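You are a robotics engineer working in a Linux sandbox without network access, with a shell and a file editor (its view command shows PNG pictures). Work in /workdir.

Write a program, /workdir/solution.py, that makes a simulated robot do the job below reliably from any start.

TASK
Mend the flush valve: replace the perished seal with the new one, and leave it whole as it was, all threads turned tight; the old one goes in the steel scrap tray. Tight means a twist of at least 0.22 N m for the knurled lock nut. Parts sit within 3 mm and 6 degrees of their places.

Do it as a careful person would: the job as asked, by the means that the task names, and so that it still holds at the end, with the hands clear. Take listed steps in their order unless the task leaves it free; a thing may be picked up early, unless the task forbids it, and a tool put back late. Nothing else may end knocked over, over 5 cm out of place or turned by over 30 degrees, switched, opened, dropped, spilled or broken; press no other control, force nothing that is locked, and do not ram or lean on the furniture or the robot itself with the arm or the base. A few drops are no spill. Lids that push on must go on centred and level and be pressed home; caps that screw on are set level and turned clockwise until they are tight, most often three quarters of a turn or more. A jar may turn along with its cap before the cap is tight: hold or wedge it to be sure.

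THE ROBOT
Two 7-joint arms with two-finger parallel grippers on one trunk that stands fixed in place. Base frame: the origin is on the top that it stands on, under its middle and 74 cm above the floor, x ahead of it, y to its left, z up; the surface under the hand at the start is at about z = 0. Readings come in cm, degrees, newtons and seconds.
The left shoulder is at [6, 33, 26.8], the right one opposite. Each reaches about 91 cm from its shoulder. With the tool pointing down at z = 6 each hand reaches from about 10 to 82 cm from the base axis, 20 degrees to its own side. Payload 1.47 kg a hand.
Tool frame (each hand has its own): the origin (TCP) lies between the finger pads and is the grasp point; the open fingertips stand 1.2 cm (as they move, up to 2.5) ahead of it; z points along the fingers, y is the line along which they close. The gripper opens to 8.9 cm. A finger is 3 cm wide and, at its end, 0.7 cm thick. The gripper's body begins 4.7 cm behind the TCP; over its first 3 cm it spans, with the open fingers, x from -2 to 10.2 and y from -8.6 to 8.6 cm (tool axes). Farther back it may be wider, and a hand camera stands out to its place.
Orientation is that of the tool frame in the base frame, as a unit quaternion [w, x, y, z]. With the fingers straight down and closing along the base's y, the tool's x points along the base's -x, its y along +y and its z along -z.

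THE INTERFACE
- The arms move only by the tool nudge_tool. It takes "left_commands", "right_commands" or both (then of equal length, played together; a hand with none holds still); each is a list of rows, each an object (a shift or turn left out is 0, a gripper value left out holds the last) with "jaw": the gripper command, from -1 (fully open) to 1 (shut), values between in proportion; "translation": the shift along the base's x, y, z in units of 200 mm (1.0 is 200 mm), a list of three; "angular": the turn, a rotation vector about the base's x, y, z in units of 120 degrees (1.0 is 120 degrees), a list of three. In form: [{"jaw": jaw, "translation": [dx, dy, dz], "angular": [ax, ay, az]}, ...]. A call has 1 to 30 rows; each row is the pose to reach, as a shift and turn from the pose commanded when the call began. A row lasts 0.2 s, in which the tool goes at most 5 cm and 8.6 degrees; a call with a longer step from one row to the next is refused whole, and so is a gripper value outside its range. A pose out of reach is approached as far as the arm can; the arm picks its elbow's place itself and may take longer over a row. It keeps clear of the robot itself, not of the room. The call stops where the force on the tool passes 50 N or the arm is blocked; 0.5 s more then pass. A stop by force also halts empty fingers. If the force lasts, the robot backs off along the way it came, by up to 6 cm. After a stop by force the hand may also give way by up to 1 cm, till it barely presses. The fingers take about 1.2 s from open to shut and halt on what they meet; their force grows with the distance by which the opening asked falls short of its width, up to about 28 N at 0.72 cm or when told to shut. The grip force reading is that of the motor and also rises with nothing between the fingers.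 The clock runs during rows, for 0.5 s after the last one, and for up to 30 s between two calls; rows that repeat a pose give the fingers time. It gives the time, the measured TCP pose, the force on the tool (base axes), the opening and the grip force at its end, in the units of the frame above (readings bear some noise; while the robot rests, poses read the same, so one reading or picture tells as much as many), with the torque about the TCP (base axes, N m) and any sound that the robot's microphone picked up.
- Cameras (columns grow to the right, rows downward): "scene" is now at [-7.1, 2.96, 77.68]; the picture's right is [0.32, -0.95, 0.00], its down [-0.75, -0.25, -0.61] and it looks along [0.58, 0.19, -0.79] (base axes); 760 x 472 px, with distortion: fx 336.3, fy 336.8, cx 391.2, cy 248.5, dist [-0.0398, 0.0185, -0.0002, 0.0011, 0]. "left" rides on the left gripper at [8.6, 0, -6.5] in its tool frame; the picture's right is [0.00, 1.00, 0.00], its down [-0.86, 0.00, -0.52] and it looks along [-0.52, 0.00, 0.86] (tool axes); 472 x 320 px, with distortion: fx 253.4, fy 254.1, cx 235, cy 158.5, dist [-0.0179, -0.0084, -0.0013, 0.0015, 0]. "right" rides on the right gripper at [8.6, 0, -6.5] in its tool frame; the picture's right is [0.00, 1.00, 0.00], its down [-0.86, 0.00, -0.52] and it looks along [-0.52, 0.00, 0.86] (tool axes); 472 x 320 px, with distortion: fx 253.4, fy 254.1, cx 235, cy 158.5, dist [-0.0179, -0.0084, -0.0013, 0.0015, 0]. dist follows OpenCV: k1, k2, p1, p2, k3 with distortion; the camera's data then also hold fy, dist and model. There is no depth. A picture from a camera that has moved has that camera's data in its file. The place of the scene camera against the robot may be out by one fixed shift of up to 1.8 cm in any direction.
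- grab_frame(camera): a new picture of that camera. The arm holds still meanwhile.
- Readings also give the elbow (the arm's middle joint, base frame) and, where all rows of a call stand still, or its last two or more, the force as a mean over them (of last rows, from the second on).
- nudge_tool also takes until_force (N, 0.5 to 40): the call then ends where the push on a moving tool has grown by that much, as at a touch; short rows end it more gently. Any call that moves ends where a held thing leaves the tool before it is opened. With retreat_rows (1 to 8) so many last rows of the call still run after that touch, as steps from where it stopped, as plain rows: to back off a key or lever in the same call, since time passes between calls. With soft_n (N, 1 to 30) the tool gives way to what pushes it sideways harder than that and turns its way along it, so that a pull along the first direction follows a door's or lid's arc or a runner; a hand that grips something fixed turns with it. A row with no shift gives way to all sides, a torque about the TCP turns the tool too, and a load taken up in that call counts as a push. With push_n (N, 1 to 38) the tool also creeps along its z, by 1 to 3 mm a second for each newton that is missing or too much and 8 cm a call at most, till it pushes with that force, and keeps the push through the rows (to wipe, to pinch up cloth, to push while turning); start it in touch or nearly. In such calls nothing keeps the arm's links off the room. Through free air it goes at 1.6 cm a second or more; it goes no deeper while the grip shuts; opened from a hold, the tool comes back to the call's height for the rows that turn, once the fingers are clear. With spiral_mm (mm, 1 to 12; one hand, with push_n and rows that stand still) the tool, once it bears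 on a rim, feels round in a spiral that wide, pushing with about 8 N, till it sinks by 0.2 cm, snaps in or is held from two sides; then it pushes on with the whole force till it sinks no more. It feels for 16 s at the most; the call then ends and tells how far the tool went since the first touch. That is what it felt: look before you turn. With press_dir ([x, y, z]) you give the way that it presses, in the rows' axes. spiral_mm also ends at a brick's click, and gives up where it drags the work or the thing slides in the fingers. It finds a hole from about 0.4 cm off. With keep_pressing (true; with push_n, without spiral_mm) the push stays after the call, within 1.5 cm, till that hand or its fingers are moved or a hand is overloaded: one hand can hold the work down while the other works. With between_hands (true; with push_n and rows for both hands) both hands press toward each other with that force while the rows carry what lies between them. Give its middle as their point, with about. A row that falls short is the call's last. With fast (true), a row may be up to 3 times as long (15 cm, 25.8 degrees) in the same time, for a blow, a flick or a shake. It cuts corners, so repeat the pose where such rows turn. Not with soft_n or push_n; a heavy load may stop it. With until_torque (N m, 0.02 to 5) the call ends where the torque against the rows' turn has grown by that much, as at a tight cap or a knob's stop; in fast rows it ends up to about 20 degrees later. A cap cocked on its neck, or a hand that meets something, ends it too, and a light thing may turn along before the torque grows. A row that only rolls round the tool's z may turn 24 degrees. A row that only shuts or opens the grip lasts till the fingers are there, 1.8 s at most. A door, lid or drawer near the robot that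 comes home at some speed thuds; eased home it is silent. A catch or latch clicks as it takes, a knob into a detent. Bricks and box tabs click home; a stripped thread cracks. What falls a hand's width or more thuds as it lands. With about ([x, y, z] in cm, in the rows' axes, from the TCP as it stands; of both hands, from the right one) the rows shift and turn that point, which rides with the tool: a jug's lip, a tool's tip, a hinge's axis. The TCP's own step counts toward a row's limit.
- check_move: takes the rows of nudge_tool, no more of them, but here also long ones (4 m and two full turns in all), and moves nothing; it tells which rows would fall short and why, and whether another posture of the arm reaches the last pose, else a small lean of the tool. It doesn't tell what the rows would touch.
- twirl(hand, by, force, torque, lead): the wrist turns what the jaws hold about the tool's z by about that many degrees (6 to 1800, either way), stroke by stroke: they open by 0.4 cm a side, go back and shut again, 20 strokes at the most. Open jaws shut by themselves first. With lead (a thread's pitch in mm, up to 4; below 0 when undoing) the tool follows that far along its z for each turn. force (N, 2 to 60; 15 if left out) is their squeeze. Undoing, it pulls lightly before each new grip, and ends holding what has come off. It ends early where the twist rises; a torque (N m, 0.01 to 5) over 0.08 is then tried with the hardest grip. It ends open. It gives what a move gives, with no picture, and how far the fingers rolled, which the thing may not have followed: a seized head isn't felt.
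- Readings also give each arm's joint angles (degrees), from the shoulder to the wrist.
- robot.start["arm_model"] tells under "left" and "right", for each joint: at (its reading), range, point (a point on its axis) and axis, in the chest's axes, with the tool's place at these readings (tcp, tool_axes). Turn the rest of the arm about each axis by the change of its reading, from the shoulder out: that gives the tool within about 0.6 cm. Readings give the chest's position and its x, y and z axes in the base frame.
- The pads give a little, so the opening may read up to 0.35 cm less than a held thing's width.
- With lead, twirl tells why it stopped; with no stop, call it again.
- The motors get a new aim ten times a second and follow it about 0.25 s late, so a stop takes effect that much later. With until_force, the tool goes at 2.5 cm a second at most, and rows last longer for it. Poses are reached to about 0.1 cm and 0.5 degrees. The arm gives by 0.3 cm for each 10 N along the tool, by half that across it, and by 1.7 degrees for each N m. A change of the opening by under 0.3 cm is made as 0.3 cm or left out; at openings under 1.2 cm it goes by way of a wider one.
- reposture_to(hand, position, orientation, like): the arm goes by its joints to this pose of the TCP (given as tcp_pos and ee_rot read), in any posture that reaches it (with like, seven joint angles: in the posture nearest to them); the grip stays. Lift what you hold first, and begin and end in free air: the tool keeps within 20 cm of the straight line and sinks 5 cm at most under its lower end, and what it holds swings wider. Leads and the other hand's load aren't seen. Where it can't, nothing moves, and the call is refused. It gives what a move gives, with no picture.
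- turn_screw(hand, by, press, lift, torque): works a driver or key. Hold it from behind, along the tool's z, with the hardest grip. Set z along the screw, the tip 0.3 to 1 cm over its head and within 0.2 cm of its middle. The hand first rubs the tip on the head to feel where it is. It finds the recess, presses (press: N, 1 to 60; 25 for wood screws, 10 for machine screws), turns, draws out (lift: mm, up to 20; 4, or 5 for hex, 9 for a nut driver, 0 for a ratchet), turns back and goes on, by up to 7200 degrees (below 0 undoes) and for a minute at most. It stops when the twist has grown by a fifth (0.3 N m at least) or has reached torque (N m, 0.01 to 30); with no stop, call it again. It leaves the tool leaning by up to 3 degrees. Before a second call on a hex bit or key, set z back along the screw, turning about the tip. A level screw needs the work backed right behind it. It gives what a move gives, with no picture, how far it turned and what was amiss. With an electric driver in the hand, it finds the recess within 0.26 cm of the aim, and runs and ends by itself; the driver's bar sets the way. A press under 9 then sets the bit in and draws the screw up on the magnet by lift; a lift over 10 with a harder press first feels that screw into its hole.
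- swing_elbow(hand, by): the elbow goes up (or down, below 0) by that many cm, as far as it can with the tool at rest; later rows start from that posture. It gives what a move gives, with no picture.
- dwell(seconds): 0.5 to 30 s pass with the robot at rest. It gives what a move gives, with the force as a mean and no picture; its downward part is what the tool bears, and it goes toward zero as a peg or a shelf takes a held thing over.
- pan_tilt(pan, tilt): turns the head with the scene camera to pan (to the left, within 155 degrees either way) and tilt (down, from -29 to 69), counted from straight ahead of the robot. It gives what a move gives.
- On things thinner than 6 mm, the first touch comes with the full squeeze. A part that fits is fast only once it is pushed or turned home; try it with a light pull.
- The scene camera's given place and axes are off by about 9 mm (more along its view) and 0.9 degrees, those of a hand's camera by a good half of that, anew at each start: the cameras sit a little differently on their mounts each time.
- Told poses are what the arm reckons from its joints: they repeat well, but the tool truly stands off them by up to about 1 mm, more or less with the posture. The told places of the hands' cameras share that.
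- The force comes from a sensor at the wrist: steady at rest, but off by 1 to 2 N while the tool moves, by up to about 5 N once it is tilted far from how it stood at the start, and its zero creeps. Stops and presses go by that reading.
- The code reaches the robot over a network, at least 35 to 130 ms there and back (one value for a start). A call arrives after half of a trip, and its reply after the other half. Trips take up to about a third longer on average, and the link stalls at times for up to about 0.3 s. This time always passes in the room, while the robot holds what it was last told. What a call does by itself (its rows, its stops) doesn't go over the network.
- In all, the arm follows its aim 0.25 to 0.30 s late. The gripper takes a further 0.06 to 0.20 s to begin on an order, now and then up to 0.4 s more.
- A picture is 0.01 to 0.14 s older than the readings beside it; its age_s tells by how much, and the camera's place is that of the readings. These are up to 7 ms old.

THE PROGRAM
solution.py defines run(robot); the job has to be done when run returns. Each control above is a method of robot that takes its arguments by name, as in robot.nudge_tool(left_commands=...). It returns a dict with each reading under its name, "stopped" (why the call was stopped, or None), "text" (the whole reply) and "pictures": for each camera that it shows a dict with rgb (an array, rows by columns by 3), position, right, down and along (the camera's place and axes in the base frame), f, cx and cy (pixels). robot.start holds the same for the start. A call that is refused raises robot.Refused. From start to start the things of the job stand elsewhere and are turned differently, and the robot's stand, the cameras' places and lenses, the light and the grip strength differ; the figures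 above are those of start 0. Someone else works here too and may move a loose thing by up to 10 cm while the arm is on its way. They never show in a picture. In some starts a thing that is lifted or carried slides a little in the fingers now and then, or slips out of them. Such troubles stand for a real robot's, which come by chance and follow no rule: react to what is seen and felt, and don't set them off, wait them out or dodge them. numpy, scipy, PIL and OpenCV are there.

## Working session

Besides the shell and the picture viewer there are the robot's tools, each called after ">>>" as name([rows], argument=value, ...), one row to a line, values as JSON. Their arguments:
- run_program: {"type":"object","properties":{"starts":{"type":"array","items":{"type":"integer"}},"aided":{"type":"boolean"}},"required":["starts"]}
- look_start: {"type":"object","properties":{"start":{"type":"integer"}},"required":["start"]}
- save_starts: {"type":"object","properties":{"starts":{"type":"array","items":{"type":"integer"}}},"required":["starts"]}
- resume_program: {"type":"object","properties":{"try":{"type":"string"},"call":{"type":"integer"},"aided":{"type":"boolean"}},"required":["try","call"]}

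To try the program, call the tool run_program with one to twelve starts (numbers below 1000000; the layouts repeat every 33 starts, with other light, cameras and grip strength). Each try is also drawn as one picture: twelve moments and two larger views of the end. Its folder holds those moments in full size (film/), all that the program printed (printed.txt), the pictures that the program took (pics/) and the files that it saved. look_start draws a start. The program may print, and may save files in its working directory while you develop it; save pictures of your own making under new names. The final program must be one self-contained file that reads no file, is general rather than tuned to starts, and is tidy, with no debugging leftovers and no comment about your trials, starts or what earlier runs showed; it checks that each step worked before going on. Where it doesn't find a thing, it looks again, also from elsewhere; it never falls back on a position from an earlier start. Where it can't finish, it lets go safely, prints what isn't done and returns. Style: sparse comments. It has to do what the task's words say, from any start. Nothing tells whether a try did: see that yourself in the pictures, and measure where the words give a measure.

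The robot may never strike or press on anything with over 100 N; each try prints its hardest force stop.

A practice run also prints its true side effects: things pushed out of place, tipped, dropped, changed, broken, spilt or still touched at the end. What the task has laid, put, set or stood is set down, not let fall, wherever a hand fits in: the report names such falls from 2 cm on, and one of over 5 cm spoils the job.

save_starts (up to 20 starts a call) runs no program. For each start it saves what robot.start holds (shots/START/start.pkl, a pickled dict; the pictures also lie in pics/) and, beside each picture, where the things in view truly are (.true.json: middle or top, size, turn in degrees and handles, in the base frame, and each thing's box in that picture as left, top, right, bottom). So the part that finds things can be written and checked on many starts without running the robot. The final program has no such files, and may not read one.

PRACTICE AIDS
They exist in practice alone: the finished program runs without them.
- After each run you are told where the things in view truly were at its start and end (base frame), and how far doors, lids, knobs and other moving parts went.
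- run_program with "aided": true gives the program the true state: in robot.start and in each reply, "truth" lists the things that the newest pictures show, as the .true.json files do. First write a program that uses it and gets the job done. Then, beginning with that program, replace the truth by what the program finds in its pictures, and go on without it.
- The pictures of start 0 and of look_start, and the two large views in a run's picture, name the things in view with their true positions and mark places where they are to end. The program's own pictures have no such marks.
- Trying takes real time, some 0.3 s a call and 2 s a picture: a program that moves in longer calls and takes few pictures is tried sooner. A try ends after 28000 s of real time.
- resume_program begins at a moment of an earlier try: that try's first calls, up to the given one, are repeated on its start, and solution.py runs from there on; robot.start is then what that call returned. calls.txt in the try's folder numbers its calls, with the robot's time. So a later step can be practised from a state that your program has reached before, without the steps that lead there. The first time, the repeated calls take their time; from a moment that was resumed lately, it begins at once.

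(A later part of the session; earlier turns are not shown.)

>>> run_program(starts=[28,18,19,20,21,25,32,103,106,112,114,116], aided=true)

```text
start 28: the program ran to its end; ended at 449 s after 264 calls; force stops 0; side effects: none; picture: runs/030_start28/film.png
truly, at the start (base frame, cm): flush valve base middle [52.1, 12.6, 8.1], turned -104.0 degrees; new seal middle [26.8, 29.6, 2.3], turned -162.0 degrees; overflow tube middle [52.1, 12.6, 8.2], turned -104.0 degrees; valve float middle [52.1, 12.6, 6.0], turned -104.0 degrees; valve housing middle [52.1, 12.6, 7.8], turned -104.0 degrees; knurled lock nut middle [52.1, 12.6, 15.2], turned -104.0 degrees; perished seal middle [52.1, 12.6, 3.5], turned -104.0 degrees; scrap top [80.9, 13.5, 0.4], turned -147.0 degrees; valve leaflet middle [48.9, -15.0, 13.3], turned 173.0 degrees; seal board middle [26.8, 29.6, 1.4], turned -162.0 degrees; small t-shirt middle [13.9, -12.8, 3.2], its own corners (two of the hem, then the upper outer ends) [[13.5, -4.9, 0.1], [14.3, -12.1, 0.1], [4.1, -17.7, 0.1], [21.6, -7.3, 0.1]], the middle of its top edge [11.7, -21.2, 0.5], 21% lying open
truly, at the end (base frame, cm): flush valve base middle [52.3, 12.5, 8.1], turned -95.0 degrees; new seal middle [52.3, 12.4, 3.5], turned -140.0 degrees; overflow tube middle [52.3, 12.5, 8.2], turned -95.0 degrees; valve float middle [52.3, 12.5, 6.0], turned -95.0 degrees; valve housing middle [52.4, 12.5, 7.8], turned -96.0 degrees; knurled lock nut middle [52.3, 12.5, 15.2], turned -3.0 degrees; perished seal middle [80.8, 13.4, 0.7], turned -27.0 degrees; scrap top [80.9, 13.5, 0.4], turned -147.0 degrees; valve leaflet middle [48.9, -15.0, 13.3], turned 173.0 degrees; small t-shirt middle [13.9, -12.8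, 3.2], its own corners (two of the hem, then the upper outer ends) [[13.5, -4.9, 0.1], [14.3, -12.1, 0.1], [4.1, -17.7, 0.1], [21.6, -7.3, 0.1]], the middle of its top edge [11.7, -21.2, 0.5], 21% lying open; steel scrap tray middle [80.9, 13.5, 1.4], turned -147.0 degrees; seal board middle [26.8, 29.6, 1.4], turned -162.0 degrees
The seal is replaced and the lock nut is tight.
calls 264 sim 449.3 real 1135

start 18: the program ran to its end; ended at 545 s after 364 calls; force stops 0; side effects: none; picture: runs/030_start18/film.png
truly, at the start (base frame, cm): flush valve base middle [7.3, -18.4, 8.1], turned -124.0 degrees; new seal middle [0.8, -54.0, 2.3], turned -98.0 degrees; valve housing middle [7.3, -18.4, 7.8], turned -124.0 degrees; knurled lock nut middle [7.3, -18.4, 15.2], turned -124.0 degrees; scrap top [11.9, 12.7, 0.4], turned -115.0 degrees; valve leaflet middle [41.3, -27.3, 13.3], turned -70.0 degrees; purple towel middle [35.8, 17.2, 1.8], its own corners [[33.6, 24.0, 0.3], [26.6, 9.3, 0.3], [47.6, 7.5, 0.3], [35.6, 22.7, 4.8]], 32% lying open; small t-shirt middle [37.8, -61.1, 3.2], its own corners (two of the hem, then the upper outer ends) [[29.9, -61.5, 0.1], [37.1, -60.7, 0.1], [42.7, -70.9, 0.1], [32.3, -53.4, 0.1]], the middle of its top edge [46.2, -63.3, 0.5], 21% lying open; steel scrap tray middle [11.9, 12.7, 1.4], turned -115.0 degrees
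truly, at the end (base frame, cm): flush valve base middle [7.2, -18.9, 8.1], turned -125.0 degrees; valve housing middle [7.2, -18.9, 7.8], turned -125.0 degrees; knurled lock nut middle [7.2, -18.9, 15.2], turned 112.0 degrees; perished seal middle [11.9, 12.6, 0.7], turned 120.0 degrees; scrap top [11.9, 12.7, 0.4], turned -115.0 degrees; purple towel middle [35.8, 17.2, 1.8], its own corners [[33.6, 24.0, 0.3], [26.6, 9.3, 0.3], [47.6, 7.5, 0.3], [35.6, 22.7, 4.8]], 32% lying open; valve leaflet middle [41.3, -27.3, 13.3], turned -70.0 degrees; steel scrap tray middle [11.9, 12.7, 1.4], turned -115.0 degrees
The seal is replaced and the lock nut is tight.
calls 364 sim 545.1 real 1411

start 19: the program ran to its end; ended at 573 s after 362 calls; force stops 0; side effects: none; picture: runs/030_start19/film.png
truly, at the start (base frame, cm): flush valve base middle [16.7, -21.9, 8.1], turned -47.0 degrees; valve housing middle [16.7, -21.9, 7.8], turned -47.0 degrees; knurled lock nut middle [16.7, -21.9, 15.2], turned -47.0 degrees; perished seal middle [16.7, -21.9, 3.5], turned -47.0 degrees; scrap top [7.8, 14.4, 0.4], turned -119.0 degrees; small t-shirt middle [42.8, -56.1, 3.2], its own corners (two of the hem, then the upper outer ends) [[34.9, -56.5, 0.1], [42.1, -55.7, 0.1], [47.7, -65.9, 0.1], [37.3, -48.4, 0.1]], the middle of its top edge [51.2, -58.3, 0.5], 21% lying open; valve leaflet middle [46.0, -22.0, 13.3], turned -87.0 degrees; purple towel middle [40.8, 22.3, 1.8], its own corners [[38.6, 29.0, 0.3], [31.6, 14.3, 0.3], [52.6, 12.5, 0.3], [40.6, 27.7, 4.8]], 32% lying open; seal board middle [8.3, -47.5, 1.4], turned -127.0 degrees
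truly, at the end (base frame, cm): flush valve base middle [16.3, -21.9, 8.1], turned -44.0 degrees; new seal middle [16.3, -21.8, 3.5], turned 18.0 degrees; overflow tube middle [16.3, -21.8, 8.2], turned -39.0 degrees; valve housing middle [16.3, -21.8, 7.8], turned -43.0 degrees; knurled lock nut middle [16.3, -21.9, 15.2], turned 21.0 degrees; perished seal middle [7.6, 14.3, 0.7], turned -150.0 degrees; scrap top [7.8, 14.4, 0.4], turned -119.0 degrees; valve leaflet middle [46.0, -22.0, 13.3], turned -87.0 degrees; seal board middle [8.3, -47.5, 1.4], turned -127.0 degrees; purple towel middle [40.8, 22.3, 1.8], its own corners [[38.6, 29.0, 0.3], [31.6, 14.3, 0.3], [52.6, 12.5, 0.3], [40.6, 27.7, 4.8]], 32% lying open
The seal is replaced and the lock nut is tight.
calls 362 sim 573.0 real 1423

start 20: the program ran to its end; ended at 531 s after 339 calls; force stops 0; side effects: none; picture: runs/030_start20/film.png
truly, at the start (base frame, cm): flush valve base middle [23.9, -28.8, 8.1], turned -81.0 degrees; valve housing middle [23.9, -28.8, 7.8], turned -81.0 degrees; knurled lock nut middle [23.9, -28.8, 15.2], turned -81.0 degrees; perished seal middle [23.9, -28.8, 3.5], turned -81.0 degrees; scrap top [21.0, 8.5, 0.4], turned -84.0 degrees; valve leaflet middle [47.2, -21.4, 13.3], turned -86.0 degrees; small t-shirt middle [42.8, -56.1, 3.2], its own corners (two of the hem, then the upper outer ends) [[34.9, -56.5, 0.1], [42.1, -55.7, 0.1], [47.7, -65.9, 0.1], [37.3, -48.4, 0.1]], the middle of its top edge [51.2, -58.3, 0.5], 21% lying open; purple towel middle [40.8, 22.2, 1.8], its own corners [[38.6, 29.0, 0.3], [31.6, 14.3, 0.3], [52.6, 12.5, 0.3], [40.6, 27.7, 4.8]], 32% lying open; steel scrap tray middle [21.0, 8.5, 1.4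], turned -84.0 degrees
truly, at the end (base frame, cm): flush valve base middle [22.9, -29.0, 8.1], turned -93.0 degrees; new seal middle [23.0, -29.0, 3.5], turned 47.0 degrees; overflow tube middle [23.0, -28.9, 8.2], turned -94.0 degrees; valve float middle [22.9, -28.9, 6.0], turned -93.0 degrees; valve housing middle [22.9, -28.9, 7.8], turned -94.0 degrees; knurled lock nut middle [22.9, -29.0, 15.2], turned -56.0 degrees; perished seal middle [20.7, 8.3, 0.7], turned 26.0 degrees; scrap top [21.0, 8.5, 0.4], turned -84.0 degrees; valve leaflet middle [47.2, -21.4, 13.3], turned -86.0 degrees; purple towel middle [40.8, 22.2, 1.8], its own corners [[38.6, 29.0, 0.3], [31.6, 14.3, 0.3], [52.6, 12.5, 0.3], [40.6, 27.7, 4.8]], 32% lying open; seal board middle [13.1, -48.3, 1.4], turned -73.0 degrees; small t-shirt middle [42.8, -56.1, 3.2], its own corners (two of the hem, then the upper outer ends) [[34.9, -56.5, 0.1], [42.1, -55.7, 0.1], [47.7, -65.9, 0.1], [37.3, -48.4, 0.1]], the middle of its top edge [51.2, -58.3, 0.5], 21% lying open
The seal is replaced and the lock nut is tight.
calls 339 sim 531.0 real 1306

start 21: the program ran to its end; ended at 534 s after 357 calls; force stops 0; side effects: none; picture: runs/030_start21/film.png
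truly, at the start (base frame, cm): flush valve base middle [22.2, -34.4, 8.1], turned -101.0 degrees; new seal middle [6.7, -45.8, 2.3], turned -85.0 degrees; overflow tube middle [22.2, -34.4, 8.2], turned -101.0 degrees; valve float middle [22.2, -34.4, 6.0], turned -101.0 degrees; valve housing middle [22.2, -34.4, 7.8], turned -101.0 degrees; perished seal middle [22.2, -34.4, 3.5], turned -101.0 degrees; scrap top [4.6, 14.5, 0.4], turned -86.0 degrees; valve leaflet middle [44.4, -18.4, 13.3], turned -84.0 degrees; purple towel middle [40.8, 22.2, 1.8], its own corners [[38.6, 29.0, 0.3], [31.6, 14.3, 0.3], [52.6, 12.5, 0.3], [40.6, 27.7, 4.8]], 32% lying open; seal board middle [6.7, -45.8, 1.4], turned -85.0 degrees
truly, at the end (base frame, cm): flush valve base middle [22.2, -34.9, 8.1], turned -89.0 degrees; new seal middle [22.2, -35.0, 3.5], turned -64.0 degrees; overflow tube middle [22.3, -35.0, 8.2], turned -89.0 degrees; valve float middle [22.2, -34.9, 6.0], turned -89.0 degrees; valve housing middle [22.3, -35.0, 7.8], turned -89.0 degrees; knurled lock nut middle [22.2, -34.9, 15.2], turned -28.0 degrees; perished seal middle [4.9, 14.5, 0.7], turned -37.0 degrees; scrap top [4.6, 14.5, 0.4], turned -86.0 degrees; valve leaflet middle [44.4, -18.4, 13.3], turned -84.0 degrees; seal board middle [6.7, -45.8, 1.4], turned -85.0 degrees; small t-shirt middle [42.8, -56.1, 3.2], its own corners (two of the hem, then the upper outer ends) [[34.9, -56.5, 0.1], [42.1, -55.7, 0.1], [47.7, -65.9, 0.1], [37.3, -48.4, 0.1]], the middle of its top edge [51.2, -58.3, 0.5], 21% lying open; purple towel middle [40.8, 22.2, 1.8], its own corners [[38.6, 29.0, 0.3], [31.6, 14.3, 0.3], [52.6, 12.5, 0.3], [40.6, 27.7, 4.8]], 32% lying open
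The seal is replaced and the lock nut is tight.
calls 357 sim 533.7 real 1363

start 25: the program ran to its end; ended at 552 s after 345 calls; force stops 0; side effects: none; picture: runs/030_start25/film.png
truly, at the start (base frame, cm): flush valve base middle [23.8, -30.8, 8.1], turned -50.0 degrees; new seal middle [2.1, -47.3, 2.3], turned -90.0 degrees; overflow tube middle [23.8, -30.8, 8.2], turned -50.0 degrees; valve float middle [23.8, -30.8, 6.0], turned -50.0 degrees; valve housing middle [23.8, -30.8, 7.8], turned -50.0 degrees; knurled lock nut middle [23.8, -30.8, 15.2], turned -50.0 degrees; perished seal middle [23.8, -30.8, 3.5], turned -50.0 degrees; scrap top [7.0, 13.9, 0.4], turned -97.0 degrees; small t-shirt middle [42.8, -56.1, 3.2], its own corners (two of the hem, then the upper outer ends) [[34.9, -56.5, 0.1], [42.1, -55.7, 0.1], [47.7, -65.9, 0.1], [37.3, -48.4, 0.1]], the middle of its top edge [51.2, -58.3, 0.5], 21% lying open; valve leaflet middle [45.7, -20.2, 13.3], turned -83.0 degrees; purple towel middle [40.8, 22.2, 1.8], its own corners [[38.6, 29.0, 0.3], [31.6, 14.3, 0.3], [52.6, 12.5, 0.3], [40.6, 27.7, 4.8]], 32% lying open
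truly, at the end (base frame, cm): flush valve base middle [23.1, -31.1, 8.1], turned -45.0 degrees; new seal middle [23.1, -31.1, 3.5], turned 63.0 degrees; overflow tube middle [23.0, -31.2, 8.2], turned -44.0 degrees; valve float middle [22.9, -31.2, 6.0], turned -44.0 degrees; valve housing middle [23.1, -31.1, 7.8], turned -45.0 degrees; knurled lock nut middle [23.1, -31.1, 15.2], turned -45.0 degrees; perished seal middle [7.0, 13.6, 0.7], turned -150.0 degrees; scrap top [7.0, 13.9, 0.4], turned -97.0 degrees; valve leaflet middle [45.7, -20.2, 13.3], turned -83.0 degrees; seal board middle [2.1, -47.3, 1.4], turned -90.0 degrees; purple towel middle [40.8, 22.2, 1.8], its own corners [[38.6, 29.0, 0.3], [31.6, 14.3, 0.3], [52.6, 12.5, 0.3], [40.6, 27.7, 4.8]], 32% lying open; small t-shirt middle [42.8, -56.1, 3.2], its own corners (two of the hem, then the upper outer ends) [[34.9, -56.5, 0.1], [42.1, -55.7, 0.1], [47.7, -65.9, 0.1], [37.3, -48.4, 0.1]], the middle of its top edge [51.2, -58.3, 0.5], 21% lying open
The seal is replaced and the lock nut is tight.
calls 345 sim 551.6 real 1322

start 32: the program ran to its end; ended at 429 s after 252 calls; force stops 0; side effects: none; picture: runs/030_start32/film.png
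truly, at the start (base frame, cm): flush valve base middle [40.7, 11.9, 8.1], turned -119.0 degrees; new seal middle [19.0, 21.7, 2.3], turned 173.0 degrees; overflow tube middle [40.7, 11.9, 8.2], turned -119.0 degrees; valve float middle [40.7, 11.9, 6.0], turned -119.0 degrees; valve housing middle [40.7, 11.9, 7.8], turned -119.0 degrees; knurled lock nut middle [40.7, 11.9, 15.2], turned -119.0 degrees; perished seal middle [40.7, 11.9, 3.5], turned -119.0 degrees; scrap top [78.0, 26.1, 0.4], turned 178.0 degrees; valve leaflet middle [49.7, -15.2, 13.3], turned 164.0 degrees; seal board middle [19.0, 21.7, 1.4], turned 173.0 degrees; small t-shirt middle [13.9, -12.8, 3.2], its own corners (two of the hem, then the upper outer ends) [[13.5, -4.9, 0.1], [14.3, -12.1, 0.1], [4.1, -17.7, 0.1], [21.6, -7.3, 0.1]], the middle of its top edge [11.7, -21.2, 0.5], 21% lying open
truly, at the end (base frame, cm): flush valve base middle [40.8, 12.4, 8.1], turned -111.0 degrees; new seal middle [40.8, 12.5, 3.5], turned 13.0 degrees; overflow tube middle [40.8, 12.5, 8.2], turned -111.0 degrees; valve housing middle [40.9, 12.5, 7.8], turned -110.0 degrees; knurled lock nut middle [40.8, 12.4, 15.2], turned 20.0 degrees; perished seal middle [78.0, 26.0, 0.7], turned -99.0 degrees; scrap top [78.0, 26.1, 0.4], turned 178.0 degrees; valve leaflet middle [49.7, -15.2, 13.3], turned 164.0 degrees; seal board middle [19.0, 21.7, 1.4], turned 173.0 degrees
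The seal is replaced and the lock nut is tight.
calls 252 sim 429.0 real 1073

start 103: the program ran to its end; ended at 570 s after 363 calls; force stops 0; side effects: none; picture: runs/030_start103/film.png
truly, at the start (base frame, cm): flush valve base middle [8.0, -17.1, 8.1], turned -130.0 degrees; valve housing middle [8.0, -17.1, 7.8], turned -130.0 degrees; knurled lock nut middle [8.0, -17.1, 15.2], turned -130.0 degrees; scrap top [10.9, 10.9, 0.4], turned -90.0 degrees; small t-shirt middle [42.8, -56.1, 3.2], its own corners (two of the hem, then the upper outer ends) [[34.9, -56.5, 0.1], [42.1, -55.7, 0.1], [47.7, -65.9, 0.1], [37.3, -48.4, 0.1]], the middle of its top edge [51.2, -58.3, 0.5], 21% lying open; valve leaflet middle [45.2, -19.1, 13.3], turned -81.0 degrees; seal board middle [13.4, -52.1, 1.4], turned -119.0 degrees; purple towel middle [40.8, 22.3, 1.8], its own corners [[38.6, 29.0, 0.3], [31.6, 14.3, 0.3], [52.6, 12.5, 0.3], [40.6, 27.7, 4.8]], 32% lying open; steel scrap tray middle [10.9, 10.9, 1.4], turned -90.0 degrees
truly, at the end (base frame, cm): flush valve base middle [8.9, -17.0, 8.1], turned -123.0 degrees; new seal middle [9.0, -17.0, 3.5], turned -15.0 degrees; valve housing middle [8.9, -17.0, 7.8], turned -122.0 degrees; knurled lock nut middle [8.9, -17.0, 15.2], turned -92.0 degrees; perished seal middle [11.0, 10.8, 0.7], turned 161.0 degrees; scrap top [10.9, 11.0, 0.4], turned -90.0 degrees; purple towel middle [40.8, 22.3, 1.8], its own corners [[38.6, 29.0, 0.3], [31.6, 14.3, 0.3], [52.6, 12.5, 0.3], [40.6, 27.7, 4.8]], 32% lying open; steel scrap tray middle [10.9, 11.0, 1.4], turned -90.0 degrees; valve leaflet middle [45.2, -19.1, 13.3], turned -81.0 degrees
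The seal is replaced and the lock nut is tight.
calls 363 sim 570.4 real 1426

start 106: the program ran to its end; ended at 568 s after 368 calls; force stops 0; side effects: none; picture: runs/030_start106/film.png
truly, at the start (base frame, cm): flush valve base middle [3.0, -19.4, 8.1], turned -99.0 degrees; valve housing middle [3.0, -19.4, 7.8], turned -99.0 degrees; knurled lock nut middle [3.0, -19.4, 15.2], turned -99.0 degrees; scrap top [17.6, 6.4, 0.4], turned -76.0 degrees; valve leaflet middle [39.7, -27.4, 13.3], turned -93.0 degrees; small t-shirt middle [37.8, -61.1, 3.2], its own corners (two of the hem, then the upper outer ends) [[29.9, -61.5, 0.1], [37.1, -60.7, 0.1], [42.7, -70.9, 0.1], [32.3, -53.4, 0.1]], the middle of its top edge [46.2, -63.3, 0.5], 21% lying open; purple towel middle [35.8, 17.3, 1.8], its own corners [[33.6, 24.0, 0.3], [26.6, 9.3, 0.3], [47.6, 7.5, 0.3], [35.6, 22.7, 4.8]], 32% lying open; steel scrap tray middle [17.6, 6.4, 1.4], turned -76.0 degrees
truly, at the end (base frame, cm): flush valve base middle [2.9, -19.6, 8.1], turned -94.0 degrees; overflow tube middle [2.9, -19.6, 8.2], turned -93.0 degrees; valve float middle [2.9, -19.7, 6.0], turned -94.0 degrees; valve housing middle [2.8, -19.6, 7.8], turned -92.0 degrees; knurled lock nut middle [2.9, -19.6, 15.2], turned -54.0 degrees; perished seal middle [17.7, 6.2, 0.7], turned 119.0 degrees; scrap top [17.6, 6.5, 0.4], turned -76.0 degrees; purple towel middle [35.8, 17.3, 1.8], its own corners [[33.6, 24.0, 0.3], [26.6, 9.3, 0.3], [47.6, 7.5, 0.3], [35.6, 22.7, 4.8]], 32% lying open; steel scrap tray middle [17.6, 6.5, 1.4], turned -76.0 degrees; valve leaflet middle [39.7, -27.4, 13.3], turned -93.0 degrees; seal board middle [9.2, -52.4, 1.4], turned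 -112.0 degrees
The seal is replaced and the lock nut is tight.
calls 368 sim 568.4 real 1401

start 112: the program ran to its end; ended at 623 s after 383 calls; force stops 0; side effects: none; picture: runs/030_start112/film.png
truly, at the start (base frame, cm): flush valve base middle [22.9, -40.3, 8.1], turned -130.0 degrees; new seal middle [4.9, -50.1, 2.3], turned -114.0 degrees; overflow tube middle [22.9, -40.3, 8.2], turned -130.0 degrees; valve float middle [22.9, -40.3, 6.0], turned -130.0 degrees; valve housing middle [22.9, -40.3, 7.8], turned -130.0 degrees; knurled lock nut middle [22.9, -40.3, 15.2], turned -130.0 degrees; perished seal middle [22.9, -40.3, 3.5], turned -130.0 degrees; scrap top [13.4, 9.5, 0.4], turned -76.0 degrees; valve leaflet middle [42.9, -24.1, 13.3], turned -96.0 degrees; purple towel middle [35.8, 17.2, 1.8], its own corners [[33.6, 24.0, 0.3], [26.6, 9.3, 0.3], [47.6, 7.5, 0.3], [35.6, 22.7, 4.8]], 32% lying open; seal board middle [4.9, -50.1, 1.4], turned -114.0 degrees; radiator bleed key middle [67.6, 19.5, 0.0], turned to -0.0 degrees (shut 0.0, open 90.0)
truly, at the end (base frame, cm): flush valve base middle [22.7, -40.2, 8.1], turned -128.0 degrees; valve housing middle [22.7, -40.2, 7.8], turned -68.0 degrees; knurled lock nut middle [22.7, -40.2, 15.2], turned 60.0 degrees; perished seal middle [13.3, 9.4, 0.7], turned -53.0 degrees; scrap top [13.4, 9.5, 0.4], turned -76.0 degrees; valve leaflet middle [42.9, -24.1, 13.3], turned -96.0 degrees; seal board middle [4.9, -50.1, 1.4], turned -114.0 degrees; small t-shirt middle [37.8, -61.1, 3.2], its own corners (two of the hem, then the upper outer ends) [[29.9, -61.5, 0.1], [37.1, -60.7, 0.1], [42.7, -70.9, 0.1], [32.3, -53.4, 0.1]], the middle of its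 top edge [46.2, -63.3, 0.5], 21% lying open; radiator bleed key middle [67.6, 19.5, 0.0], turned to -0.0 degrees (shut 0.0, open 90.0); purple towel middle [35.8, 17.2, 1.8], its own corners [[33.6, 24.0, 0.3], [26.6, 9.3, 0.3], [47.6, 7.5, 0.3], [35.6, 22.7, 4.8]], 32% lying open
truly, parts that move: radiator bleed key turns from 0 (shut) to 90 (open) degrees: -0 at the start, -0 to -0 on the way, -0 at the end
The seal is replaced and the lock nut is tight.
calls 383 sim 623.3 real 1503

start 114: the program ran to its end; ended at 529 s after 349 calls; force stops 0; side effects: none; picture: runs/030_start114/film.png
truly, at the start (base frame, cm): flush valve base middle [21.1, -23.6, 8.1], turned -127.0 degrees; valve housing middle [21.1, -23.6, 7.8], turned -127.0 degrees; knurled lock nut middle [21.1, -23.6, 15.2], turned -127.0 degrees; perished seal middle [21.1, -23.6, 3.5], turned -127.0 degrees; scrap top [13.4, 10.4, 0.4], turned -68.0 degrees; valve leaflet middle [46.1, -18.3, 13.3], turned -83.0 degrees; small t-shirt middle [42.8, -56.1, 3.2], its own corners (two of the hem, then the upper outer ends) [[34.9, -56.5, 0.1], [42.1, -55.7, 0.1], [47.7, -65.9, 0.1], [37.3, -48.4, 0.1]], the middle of its top edge [51.2, -58.3, 0.5], 21% lying open; purple towel middle [40.8, 22.2, 1.8], its own corners [[38.6, 29.0, 0.3], [31.6, 14.3, 0.3], [52.6, 12.5, 0.3], [40.6, 27.7, 4.8]], 32% lying open; seal board middle [13.8, -51.9, 1.4], turned -119.0 degrees; steel scrap tray middle [13.4, 10.4, 1.4], turned -68.0 degrees
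truly, at the end (base frame, cm): flush valve base middle [21.1, -23.6, 8.1], turned -122.0 degrees; new seal middle [21.1, -23.5, 3.5], turned 33.0 degrees; overflow tube middle [21.1, -23.5, 8.2], turned -119.0 degrees; valve housing middle [21.2, -23.5, 7.8], turned -122.0 degrees; knurled lock nut middle [21.1, -23.6, 15.2], turned -102.0 degrees; perished seal middle [13.5, 10.3, 0.7], turned 88.0 degrees; scrap top [13.4, 10.4, 0.4], turned -68.0 degrees; valve leaflet middle [46.1, -18.3, 13.3], turned -83.0 degrees; purple towel middle [40.8, 22.2, 1.8], its own corners [[38.6, 29.0, 0.3], [31.6, 14.3, 0.3], [52.6, 12.5, 0.3], [40.6, 27.7, 4.8]], 32% lying open; radiator bleed key middle [72.6, 24.5, 0.0], turned to -0.0 degrees (shut 0.0, open 90.0); seal board middle [13.8, -51.9, 1.4], turned -119.0 degrees
truly, parts that move: radiator bleed key turns from 0 (shut) to 90 (open) degrees: -0 at the start, -0 to -0 on the way, -0 at the end
The seal is replaced and the lock nut is tight.
calls 349 sim 529.0 real 1336

start 116: the program ran to its end; ended at 556 s after 341 calls; force stops 0; side effects: none; picture: runs/030_start116/film.png
truly, at the start (base frame, cm): flush valve base middle [3.6, -11.0, 8.1], turned 178.0 degrees; valve housing middle [3.6, -11.0, 7.8], turned 178.0 degrees; knurled lock nut middle [3.6, -11.0, 15.2], turned 178.0 degrees; scrap top [1.3, 14.8, 0.4], turned -99.0 degrees; small t-shirt middle [42.8, -56.1, 3.2], its own corners (two of the hem, then the upper outer ends) [[34.9, -56.5, 0.1], [42.1, -55.7, 0.1], [47.7, -65.9, 0.1], [37.3, -48.4, 0.1]], the middle of its top edge [51.2, -58.3, 0.5], 21% lying open; valve leaflet middle [44.7, -13.5, 13.3], turned -75.0 degrees; purple towel middle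 [40.8, 22.3, 1.8], its own corners [[38.6, 29.0, 0.3], [31.6, 14.3, 0.3], [52.6, 12.5, 0.3], [40.6, 27.7, 4.8]], 32% lying open
truly, at the end (base frame, cm): flush valve base middle [3.4, -11.9, 8.1], turned -179.0 degrees; valve housing middle [3.4, -12.0, 7.8], turned 175.0 degrees; knurled lock nut middle [3.4, -11.9, 15.2], turned 172.0 degrees; perished seal middle [1.7, 14.7, 0.7], turned -30.0 degrees; scrap top [1.3, 14.8, 0.4], turned -99.0 degrees; steel scrap tray middle [1.3, 14.8, 1.4], turned -99.0 degrees; purple towel middle [40.8, 22.3, 1.8], its own corners [[38.6, 29.0, 0.3], [31.6, 14.3, 0.3], [52.6, 12.5, 0.3], [40.6, 27.7, 4.8]], 32% lying open
The seal is replaced and the lock nut is tight.
calls 341 sim 555.7 real 1354
```

```bash
cd /workdir; ls; wc -l src/*.py; python3 /tmp/cen.py 030 | head -60; ls runs | tail -20
```

```text
__pycache__
dev
pics
runs
shots
solution.py
src
src_023
src_025
start0
   90 src/a_geom.py
  115 src/b_arm.py
  357 src/c_vision.py
  148 src/d_room.py
  281 src/e_rig.py
  155 src/f_survey.py
  137 src/g_seek.py
  652 src/h_job.py
 1935 total
30_start103 unscr 13 cam [-0.02 -0.1 ] land [-0.07 -0.02] tot [-0.08 -0.12] F 4.1 yaw 5 walk 0.6
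30_start103 screw 14 cam [-0.07  0.08] land [ 0.03  0.01] tot [-0.04  0.1 ] F nan yaw 1 walk 0.2
30_start106 unscr 14 cam [ 0.09  0.06] land [-0.01  0.02] tot [ 0.09  0.09] F 1.3 yaw 4 walk 0.1
30_start106 screw 15 cam [-0.03 -0.03] land [ 0.07  0.01] tot [ 0.04 -0.02] F nan yaw 2 walk 0.2
30_start112 unscr 14 cam [ 0.11  0.01] land [-0.09 -0.  ] tot [ 0.02  0.01] F 2.0 yaw 3 walk 0.3
30_start112 screw 17 cam [-0.1  -0.03] land [ 0.06  0.03] tot [-0.04 -0.  ] F nan yaw -2 walk 0.0
30_start114 unscr 12 cam [ 0.02 -0.  ] land [-0.05 -0.02] tot [-0.02 -0.02] F 3.8 yaw 2 walk 0.2
30_start114 screw 13 cam [-0.05  0.01] land [ 0.06  0.  ] tot [ 0.01  0.01] F nan yaw 6 walk 0.2
30_start116 unscr 11 cam [-0.03  0.01] land [ 0.06 -0.02] tot [ 0.03 -0.01] F 3.3 yaw 4 walk 0.2
30_start116 screw 13 cam [ 0.04 -0.04] land [-0.03  0.01] tot [ 0.   -0.04] F nan yaw 1 walk 0.1
030_start18 unscr 13 cam [ 0.07 -0.  ] land [-0.03  0.  ] tot [ 0.04 -0.  ] F 2.1 yaw 4 walk 0.4
030_start18 screw 15 cam [ 0.03  0.05] land [ 0.01 -0.02] tot [ 0.04  0.03] F nan yaw -1 walk 0.1
030_start19 unscr 13 cam [ 0.05  0.04] land [-0.03 -0.02] tot [ 0.01  0.02] F 0.9 yaw 2 walk 0.3
030_start19 screw 15 cam [-0.1  -0.03] land [ 0.09  0.04] tot [-0.01  0.01] F nan yaw 4 walk 0.2
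030_start20 unscr 12 cam [ 0.06  0.12] land [-0.03 -0.03] tot [ 0.04  0.08] F 3.3 yaw 2 walk 0.4
030_start20 screw 13 cam [ 0.07 -0.13] land [ 0.01  0.01] tot [ 0.08 -0.12] F nan yaw -12 walk 0.5
030_start21 unscr 13 cam [-0.06 -0.02] land [ 0. -0.] tot [-0.05 -0.03] F 1.4 yaw 4 walk 0.4
030_start21 screw 14 cam [-0.07  0.06] land [ 0.04  0.02] tot [-0.03  0.08] F nan yaw 8 walk 0.1
030_start25 unscr 12 cam [-0.08 -0.01] land [ 0.04 -0.01] tot [-0.04 -0.02] F 1.5 yaw 2 walk 0.4
030_start25 screw 14 cam [ 0.06 -0.02] land [-0.05  0.02] tot [ 0.01  0.01] F nan yaw 4 walk 0.1
030_start28 unscr 6 cam [ 0.09 -0.05] land [-0.13 -0.04] tot [-0.04 -0.09] F 2.6 yaw 1 walk 0.1
030_start28 screw 8 cam [ 0.14  0.07] land [-0.23 -0.01] tot [-0.09  0.06] F nan yaw 8 walk 0.1
030_start32 unscr 6 cam [ 0.05  0.13] land [-0.01 -0.01] tot [ 0.04  0.12] F 2.1 yaw 2 walk 0.1
030_start32 screw 7 cam [-0.02  0.18] land [-0.03 -0.09] tot [-0.05  0.09] F nan yaw 7 walk 0.2
029_start21
029_start22
029_start23
029_start24
029_start25
029_start28
029_start30
029_start31
030_start103
030_start106
030_start112
030_start114
030_start116
030_start18
030_start19
030_start20
030_start21
030_start25
030_start28
030_start32
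numpy/_core/fromnumeric.py:3860: RuntimeWarning: Mean of empty slice.
  return _methods._mean(a, axis=axis, dtype=dtype,
numpy/_core/_methods.py:144: RuntimeWarning: invalid value encountered in scalar divide
  ret = ret.dtype.type(ret / rcount)
```

```bash
cd /workdir; cat src/a_*.py src/b_*.py
```

```text
"""Replaces the seal of a flush valve: strips the valve, swaps the seal, rebuilds it and tightens the nut."""
import contextlib
import copy
import itertools

import cv2
import numpy as np
from scipy import ndimage, optimize
from scipy.sparse import csgraph
from scipy.spatial.transform import Rotation

# Lengths are in cm, angles in degrees, forces in N.
UP = np.array([0.0, 0.0, 1.0])
HANDS = ("left", "right")


class Failed(Exception):
    pass


class Setback(Failed):
    """A failure after which the part in hand or in work is taken afresh."""


def turn(vector):
    return Rotation.from_rotvec(vector, degrees=True).as_matrix()


def turn_between(r0, r1):
    return Rotation.from_matrix(r1 @ np.swapaxes(r0, -1, -2)).as_rotvec(degrees=True)


def from_quat(q):
    return Rotation.from_quat([q[1], q[2], q[3], q[0]]).as_matrix()


def to_quat(r):
    x, y, z, w = Rotation.from_matrix(r).as_quat()
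    return [float(w), float(x), float(y), float(z)]


def hand_axes(azimuth, pitch=90.0):
    """Fingers point toward azimuth and down by pitch; the camera trails behind and under them."""
    a, p = np.radians(np.broadcast_arrays(azimuth, pitch))
    z = np.stack([np.cos(a) * np.cos(p), np.sin(a) * np.cos(p), -np.sin(p)], -1)
    x = -np.stack([np.cos(a) * np.sin(p), np.sin(a) * np.sin(p), np.cos(p)], -1)
    return np.stack([x, np.cross(z, x), z], -1)


def heading(azimuth):
    a = np.radians(azimuth)
    return np.stack([np.cos(a), np.sin(a), 0 * a], -1)


def azimuth_of(r):
    return float(np.degrees(np.arctan2(-r[0, 1], r[1, 1])))


def wrap(angle):
    return (angle + 180.0) % 360.0 - 180.0


def at(xy, z):
    return np.array([xy[0], xy[1], z], float)


def norm(v):
    return np.linalg.norm(v, axis=-1)


def best_of(scored):
    return max(scored, key=lambda entry: entry[0])


def poses_at(places, z=0.0, lean=(0.0, 0.0)):
    """A round part's pose is a point and a lean, which is a turn about a level axis."""
    places = np.asarray(places)[..., :2]
    return np.concatenate([places, np.broadcast_to([z, *lean], places.shape[:-1] + (3,))], -1)


def lean_axes(poses):
    return turn(poses[..., [3, 4, 4]] * [1, 1, 0])


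def end_for_end(pose):
    return poses_at(pose, pose[2], pose[3:] * (1 - 180 / norm(pose[3:])))


def posed(poses, points):
    return poses[..., None, :3] + points @ np.swapaxes(lean_axes(poses), -1, -2)


# Link number, then x, y, z from the shoulder with the right arm straight up, then radius.
LINKS = np.array([
    (0, 0, 0, -26, 6.5), (0, -8, 0, -24, 2.5), (0, 0, 0, -18, 5), (1, 0, 0, -9, 5), (1, 0, -1, 0, 5.8),
    (2, 0, 8, 0, 5.5), (2, 0, 8, 7, 5), (2, 0, 4, 12, 5), (2, 0, 0, 16, 5), (3, 0, 0, 22, 5), (3, 5.2, 1, 29.3, 5.5),
    (4, 5.2, -8, 29.3, 5.5), (4, -2.5, -8, 32, 5), (4, -2.5, -2, 36, 5), (4, -2.5, 0, 42, 4.6), (5, -2.5, 0, 48, 4.6),
    (5, -2.5, -4, 55, 4.6), (5, -2.5, -6, 63.5, 4.6), (6, -2.5, 0, 63.5, 4.6), (6, -10.1, 0, 62, 4.8),
    (6, -10.1, 0, 69, 4.6)], float)
MAST = np.array([(0, 0, 2, 5.5), (4.5, 0, 9, 3.2), (-1, 0, 9, 3.6), (-8, 0, 9, 4)]
                + [(1.8 - 0.245 * z, 0, z, 2.2) for z in range(13, 72, 3)], float)
FINGER_CORNER = 1.5


def tip_ahead(opening):
    return np.sqrt(5.5 ** 2 - (opening / 2 - 0.9) ** 2) - 3.0


def finger_depth(opening, pitch):
    return tip_ahead(opening) * np.sin(np.radians(pitch)) + FINGER_CORNER * abs(np.cos(np.radians(pitch)))


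def hand_spheres(opening):
    """The hand in its tool frame; the last four spheres are the fingers."""
    half, tip = opening / 2, tip_ahead(opening)
    body = [(0, 0, -13, 4.3), (8.9, 0, -7.8, 2.0), (5.5, 0, -10.5, 1.5), (-4.2, 0, -9.6, 2.4), (0, 0, -6.5, 2.2)]
    sides = [(2.5, -8.5, 3.2), (3.2 + 0.55 * half, -4.5, 2.2), (half + 1.8, tip - 4.2, 1.7), (half + 0.4, tip - 1.4, 1.6)]
    return np.array(body + [(0, s * y, z, r) for y, z, r in sides for s in (-1, 1)], float)


def finger_hulls(opening):
    half, tip = opening / 2 - 0.15, tip_ahead(opening) + 0.2
    profile = [(half, tip), (half + 1.4, tip), (half, -3.5), (half + 3.0, tip - 3.2), (half + 6.5, -3.5)]
    return [np.array([(x, side * y, z) for y, z in profile for x in (-1.7, 1.7)]) for side in (-1, 1)]


class Kinematics:
    """One arm as a chain of turns about the axes of its straight-up posture."""

    def __init__(self, start, hand):
        model = start["arm_model"][hand]
        chest, origin = np.array(start["chest axes"]).T, np.array(start["chest position"])
        points = np.array(model["point"]) @ chest.T + origin
        axes = np.array(model["axis"]) @ chest.T
        axes /= norm(axes)[:, None]
        tcp, tool = chest @ model["tcp"] + origin, chest @ np.array(model["tool_axes"]).T
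        for i in range(6, -1, -1):
            r = turn(-model["at"][i] * axes[i])
            points[i + 1:] = (points[i + 1:] - points[i]) @ r.T + points[i]
            axes[i + 1:] = axes[i + 1:] @ r.T
            tcp, tool = r @ (tcp - points[i]) + points[i], r @ tool
        self.points, self.axes, self.tcp = points, axes, tcp
        self.tool = Rotation.from_matrix(tool).as_matrix()
        self.low, self.high = np.array(model["range"]).T
        self.shoulder, self.side = points[0], float(np.sign(axes[0, 2]))
        self.cross = np.array([np.cross(np.eye(3), a) for a in axes])

    def frames(self, q):
        angle = np.radians(q)[..., None, None]
        steps = np.eye(3) + np.sin(angle) * self.cross + (1 - np.cos(angle)) * (self.cross @ self.cross)
        shifts = self.points - (steps @ self.points[:, :, None])[..., 0]
        rs = np.empty(q.shape[:-1] + (8, 3, 3))
        ts = np.zeros(q.shape[:-1] + (8, 3))
        rs[..., 0, :, :] = np.eye(3)
        for i in range(7):
            r = rs[..., i, :, :]
            rs[..., i + 1, :, :] = r @ steps[..., i, :, :]
            ts[..., i + 1, :] = ts[..., i, :] + (r @ shifts[..., i, :, None])[..., 0]
        return rs, ts

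    def pose(self, q):
        rs, ts = self.frames(np.asarray(q, float))
        return rs[..., 7, :, :] @ self.tcp + ts[..., 7, :], rs[..., 7, :, :] @ self.tool

    def levers(self, q):
        """TCP, tool axes, and for each joint how its turn shifts and turns the tool."""
        rs, ts = self.frames(q)
        tcp = rs[:, 7] @ self.tcp + ts[:, 7]
        axes = (rs[:, :7] @ self.axes[:, :, None])[..., 0]
        points = (rs[:, :7] @ self.points[:, :, None])[..., 0] + ts[:, :7]
        return tcp, rs[:, 7] @ self.tool, np.cross(axes, tcp[:, None] - points), axes

    def give(self, q):
        """How far the downward hand yields for each newton on it: the joints' share and its own."""
        shifts = self.levers(q[None])[2][0]
        return 1.24e-5 * shifts.T @ shifts + np.diag([0.017, 0.017, 0.026])

    def solve(self, q, p, r, rounds=25, swivel=None):
        """Damped least squares from postures q to poses (p, r); swivel is the third joint's wanted angle."""
        q = np.array(q, float)
        for k in range(rounds + 1):
            tcp, tool, shifts, axes = self.levers(q)
            error = np.hstack([(p - tcp) / 30, np.radians(turn_between(tool, r))])
            if k == rounds or (swivel is None and np.abs(error).max() < 1e-3):
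                return q, norm(error) < 5e-3
            jac = np.concatenate([shifts / 30, axes], -1).transpose(0, 2, 1)
            if swivel is not None:
                jac = np.concatenate([jac, np.broadcast_to(np.eye(7)[2], (len(q), 1, 7))], 1)
                error = np.hstack([error, np.radians(swivel - q[:, 2])[:, None]])
            gram = jac @ jac.transpose(0, 2, 1) + 1e-3 * np.eye(jac.shape[1])
            step = (jac.transpose(0, 2, 1) @ np.linalg.solve(gram, error[..., None]))[..., 0]
            step *= np.minimum(1, 0.5 / (np.abs(step).max(1, keepdims=True) + 1e-9))
            q += np.degrees(step)
            q[:, :6] = np.clip(q[:, :6], self.low[:6], self.high[:6])

    def spheres(self, q, opening):
        """Spheres (x, y, z, radius) that cover the arm's links and then the hand."""
        rs, ts = self.frames(np.asarray(q, float))
        link = LINKS[:, 0].astype(int)
        local = np.vstack([self.shoulder + LINKS[:, 1:4] * [1, self.side, 1],
                           self.tcp + hand_spheres(opening)[:, :3] @ self.tool.T])
        link = np.concatenate([link, np.full(len(local) - len(link), 7)])
        centres = (rs[..., link, :, :] @ local[:, :, None])[..., 0] + ts[..., link, :]
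        radii = np.concatenate([LINKS[:, 4], hand_spheres(opening)[:, 3]])
        return np.concatenate([centres, np.broadcast_to(radii[:, None], centres.shape[:-1] + (1,))], -1)
```

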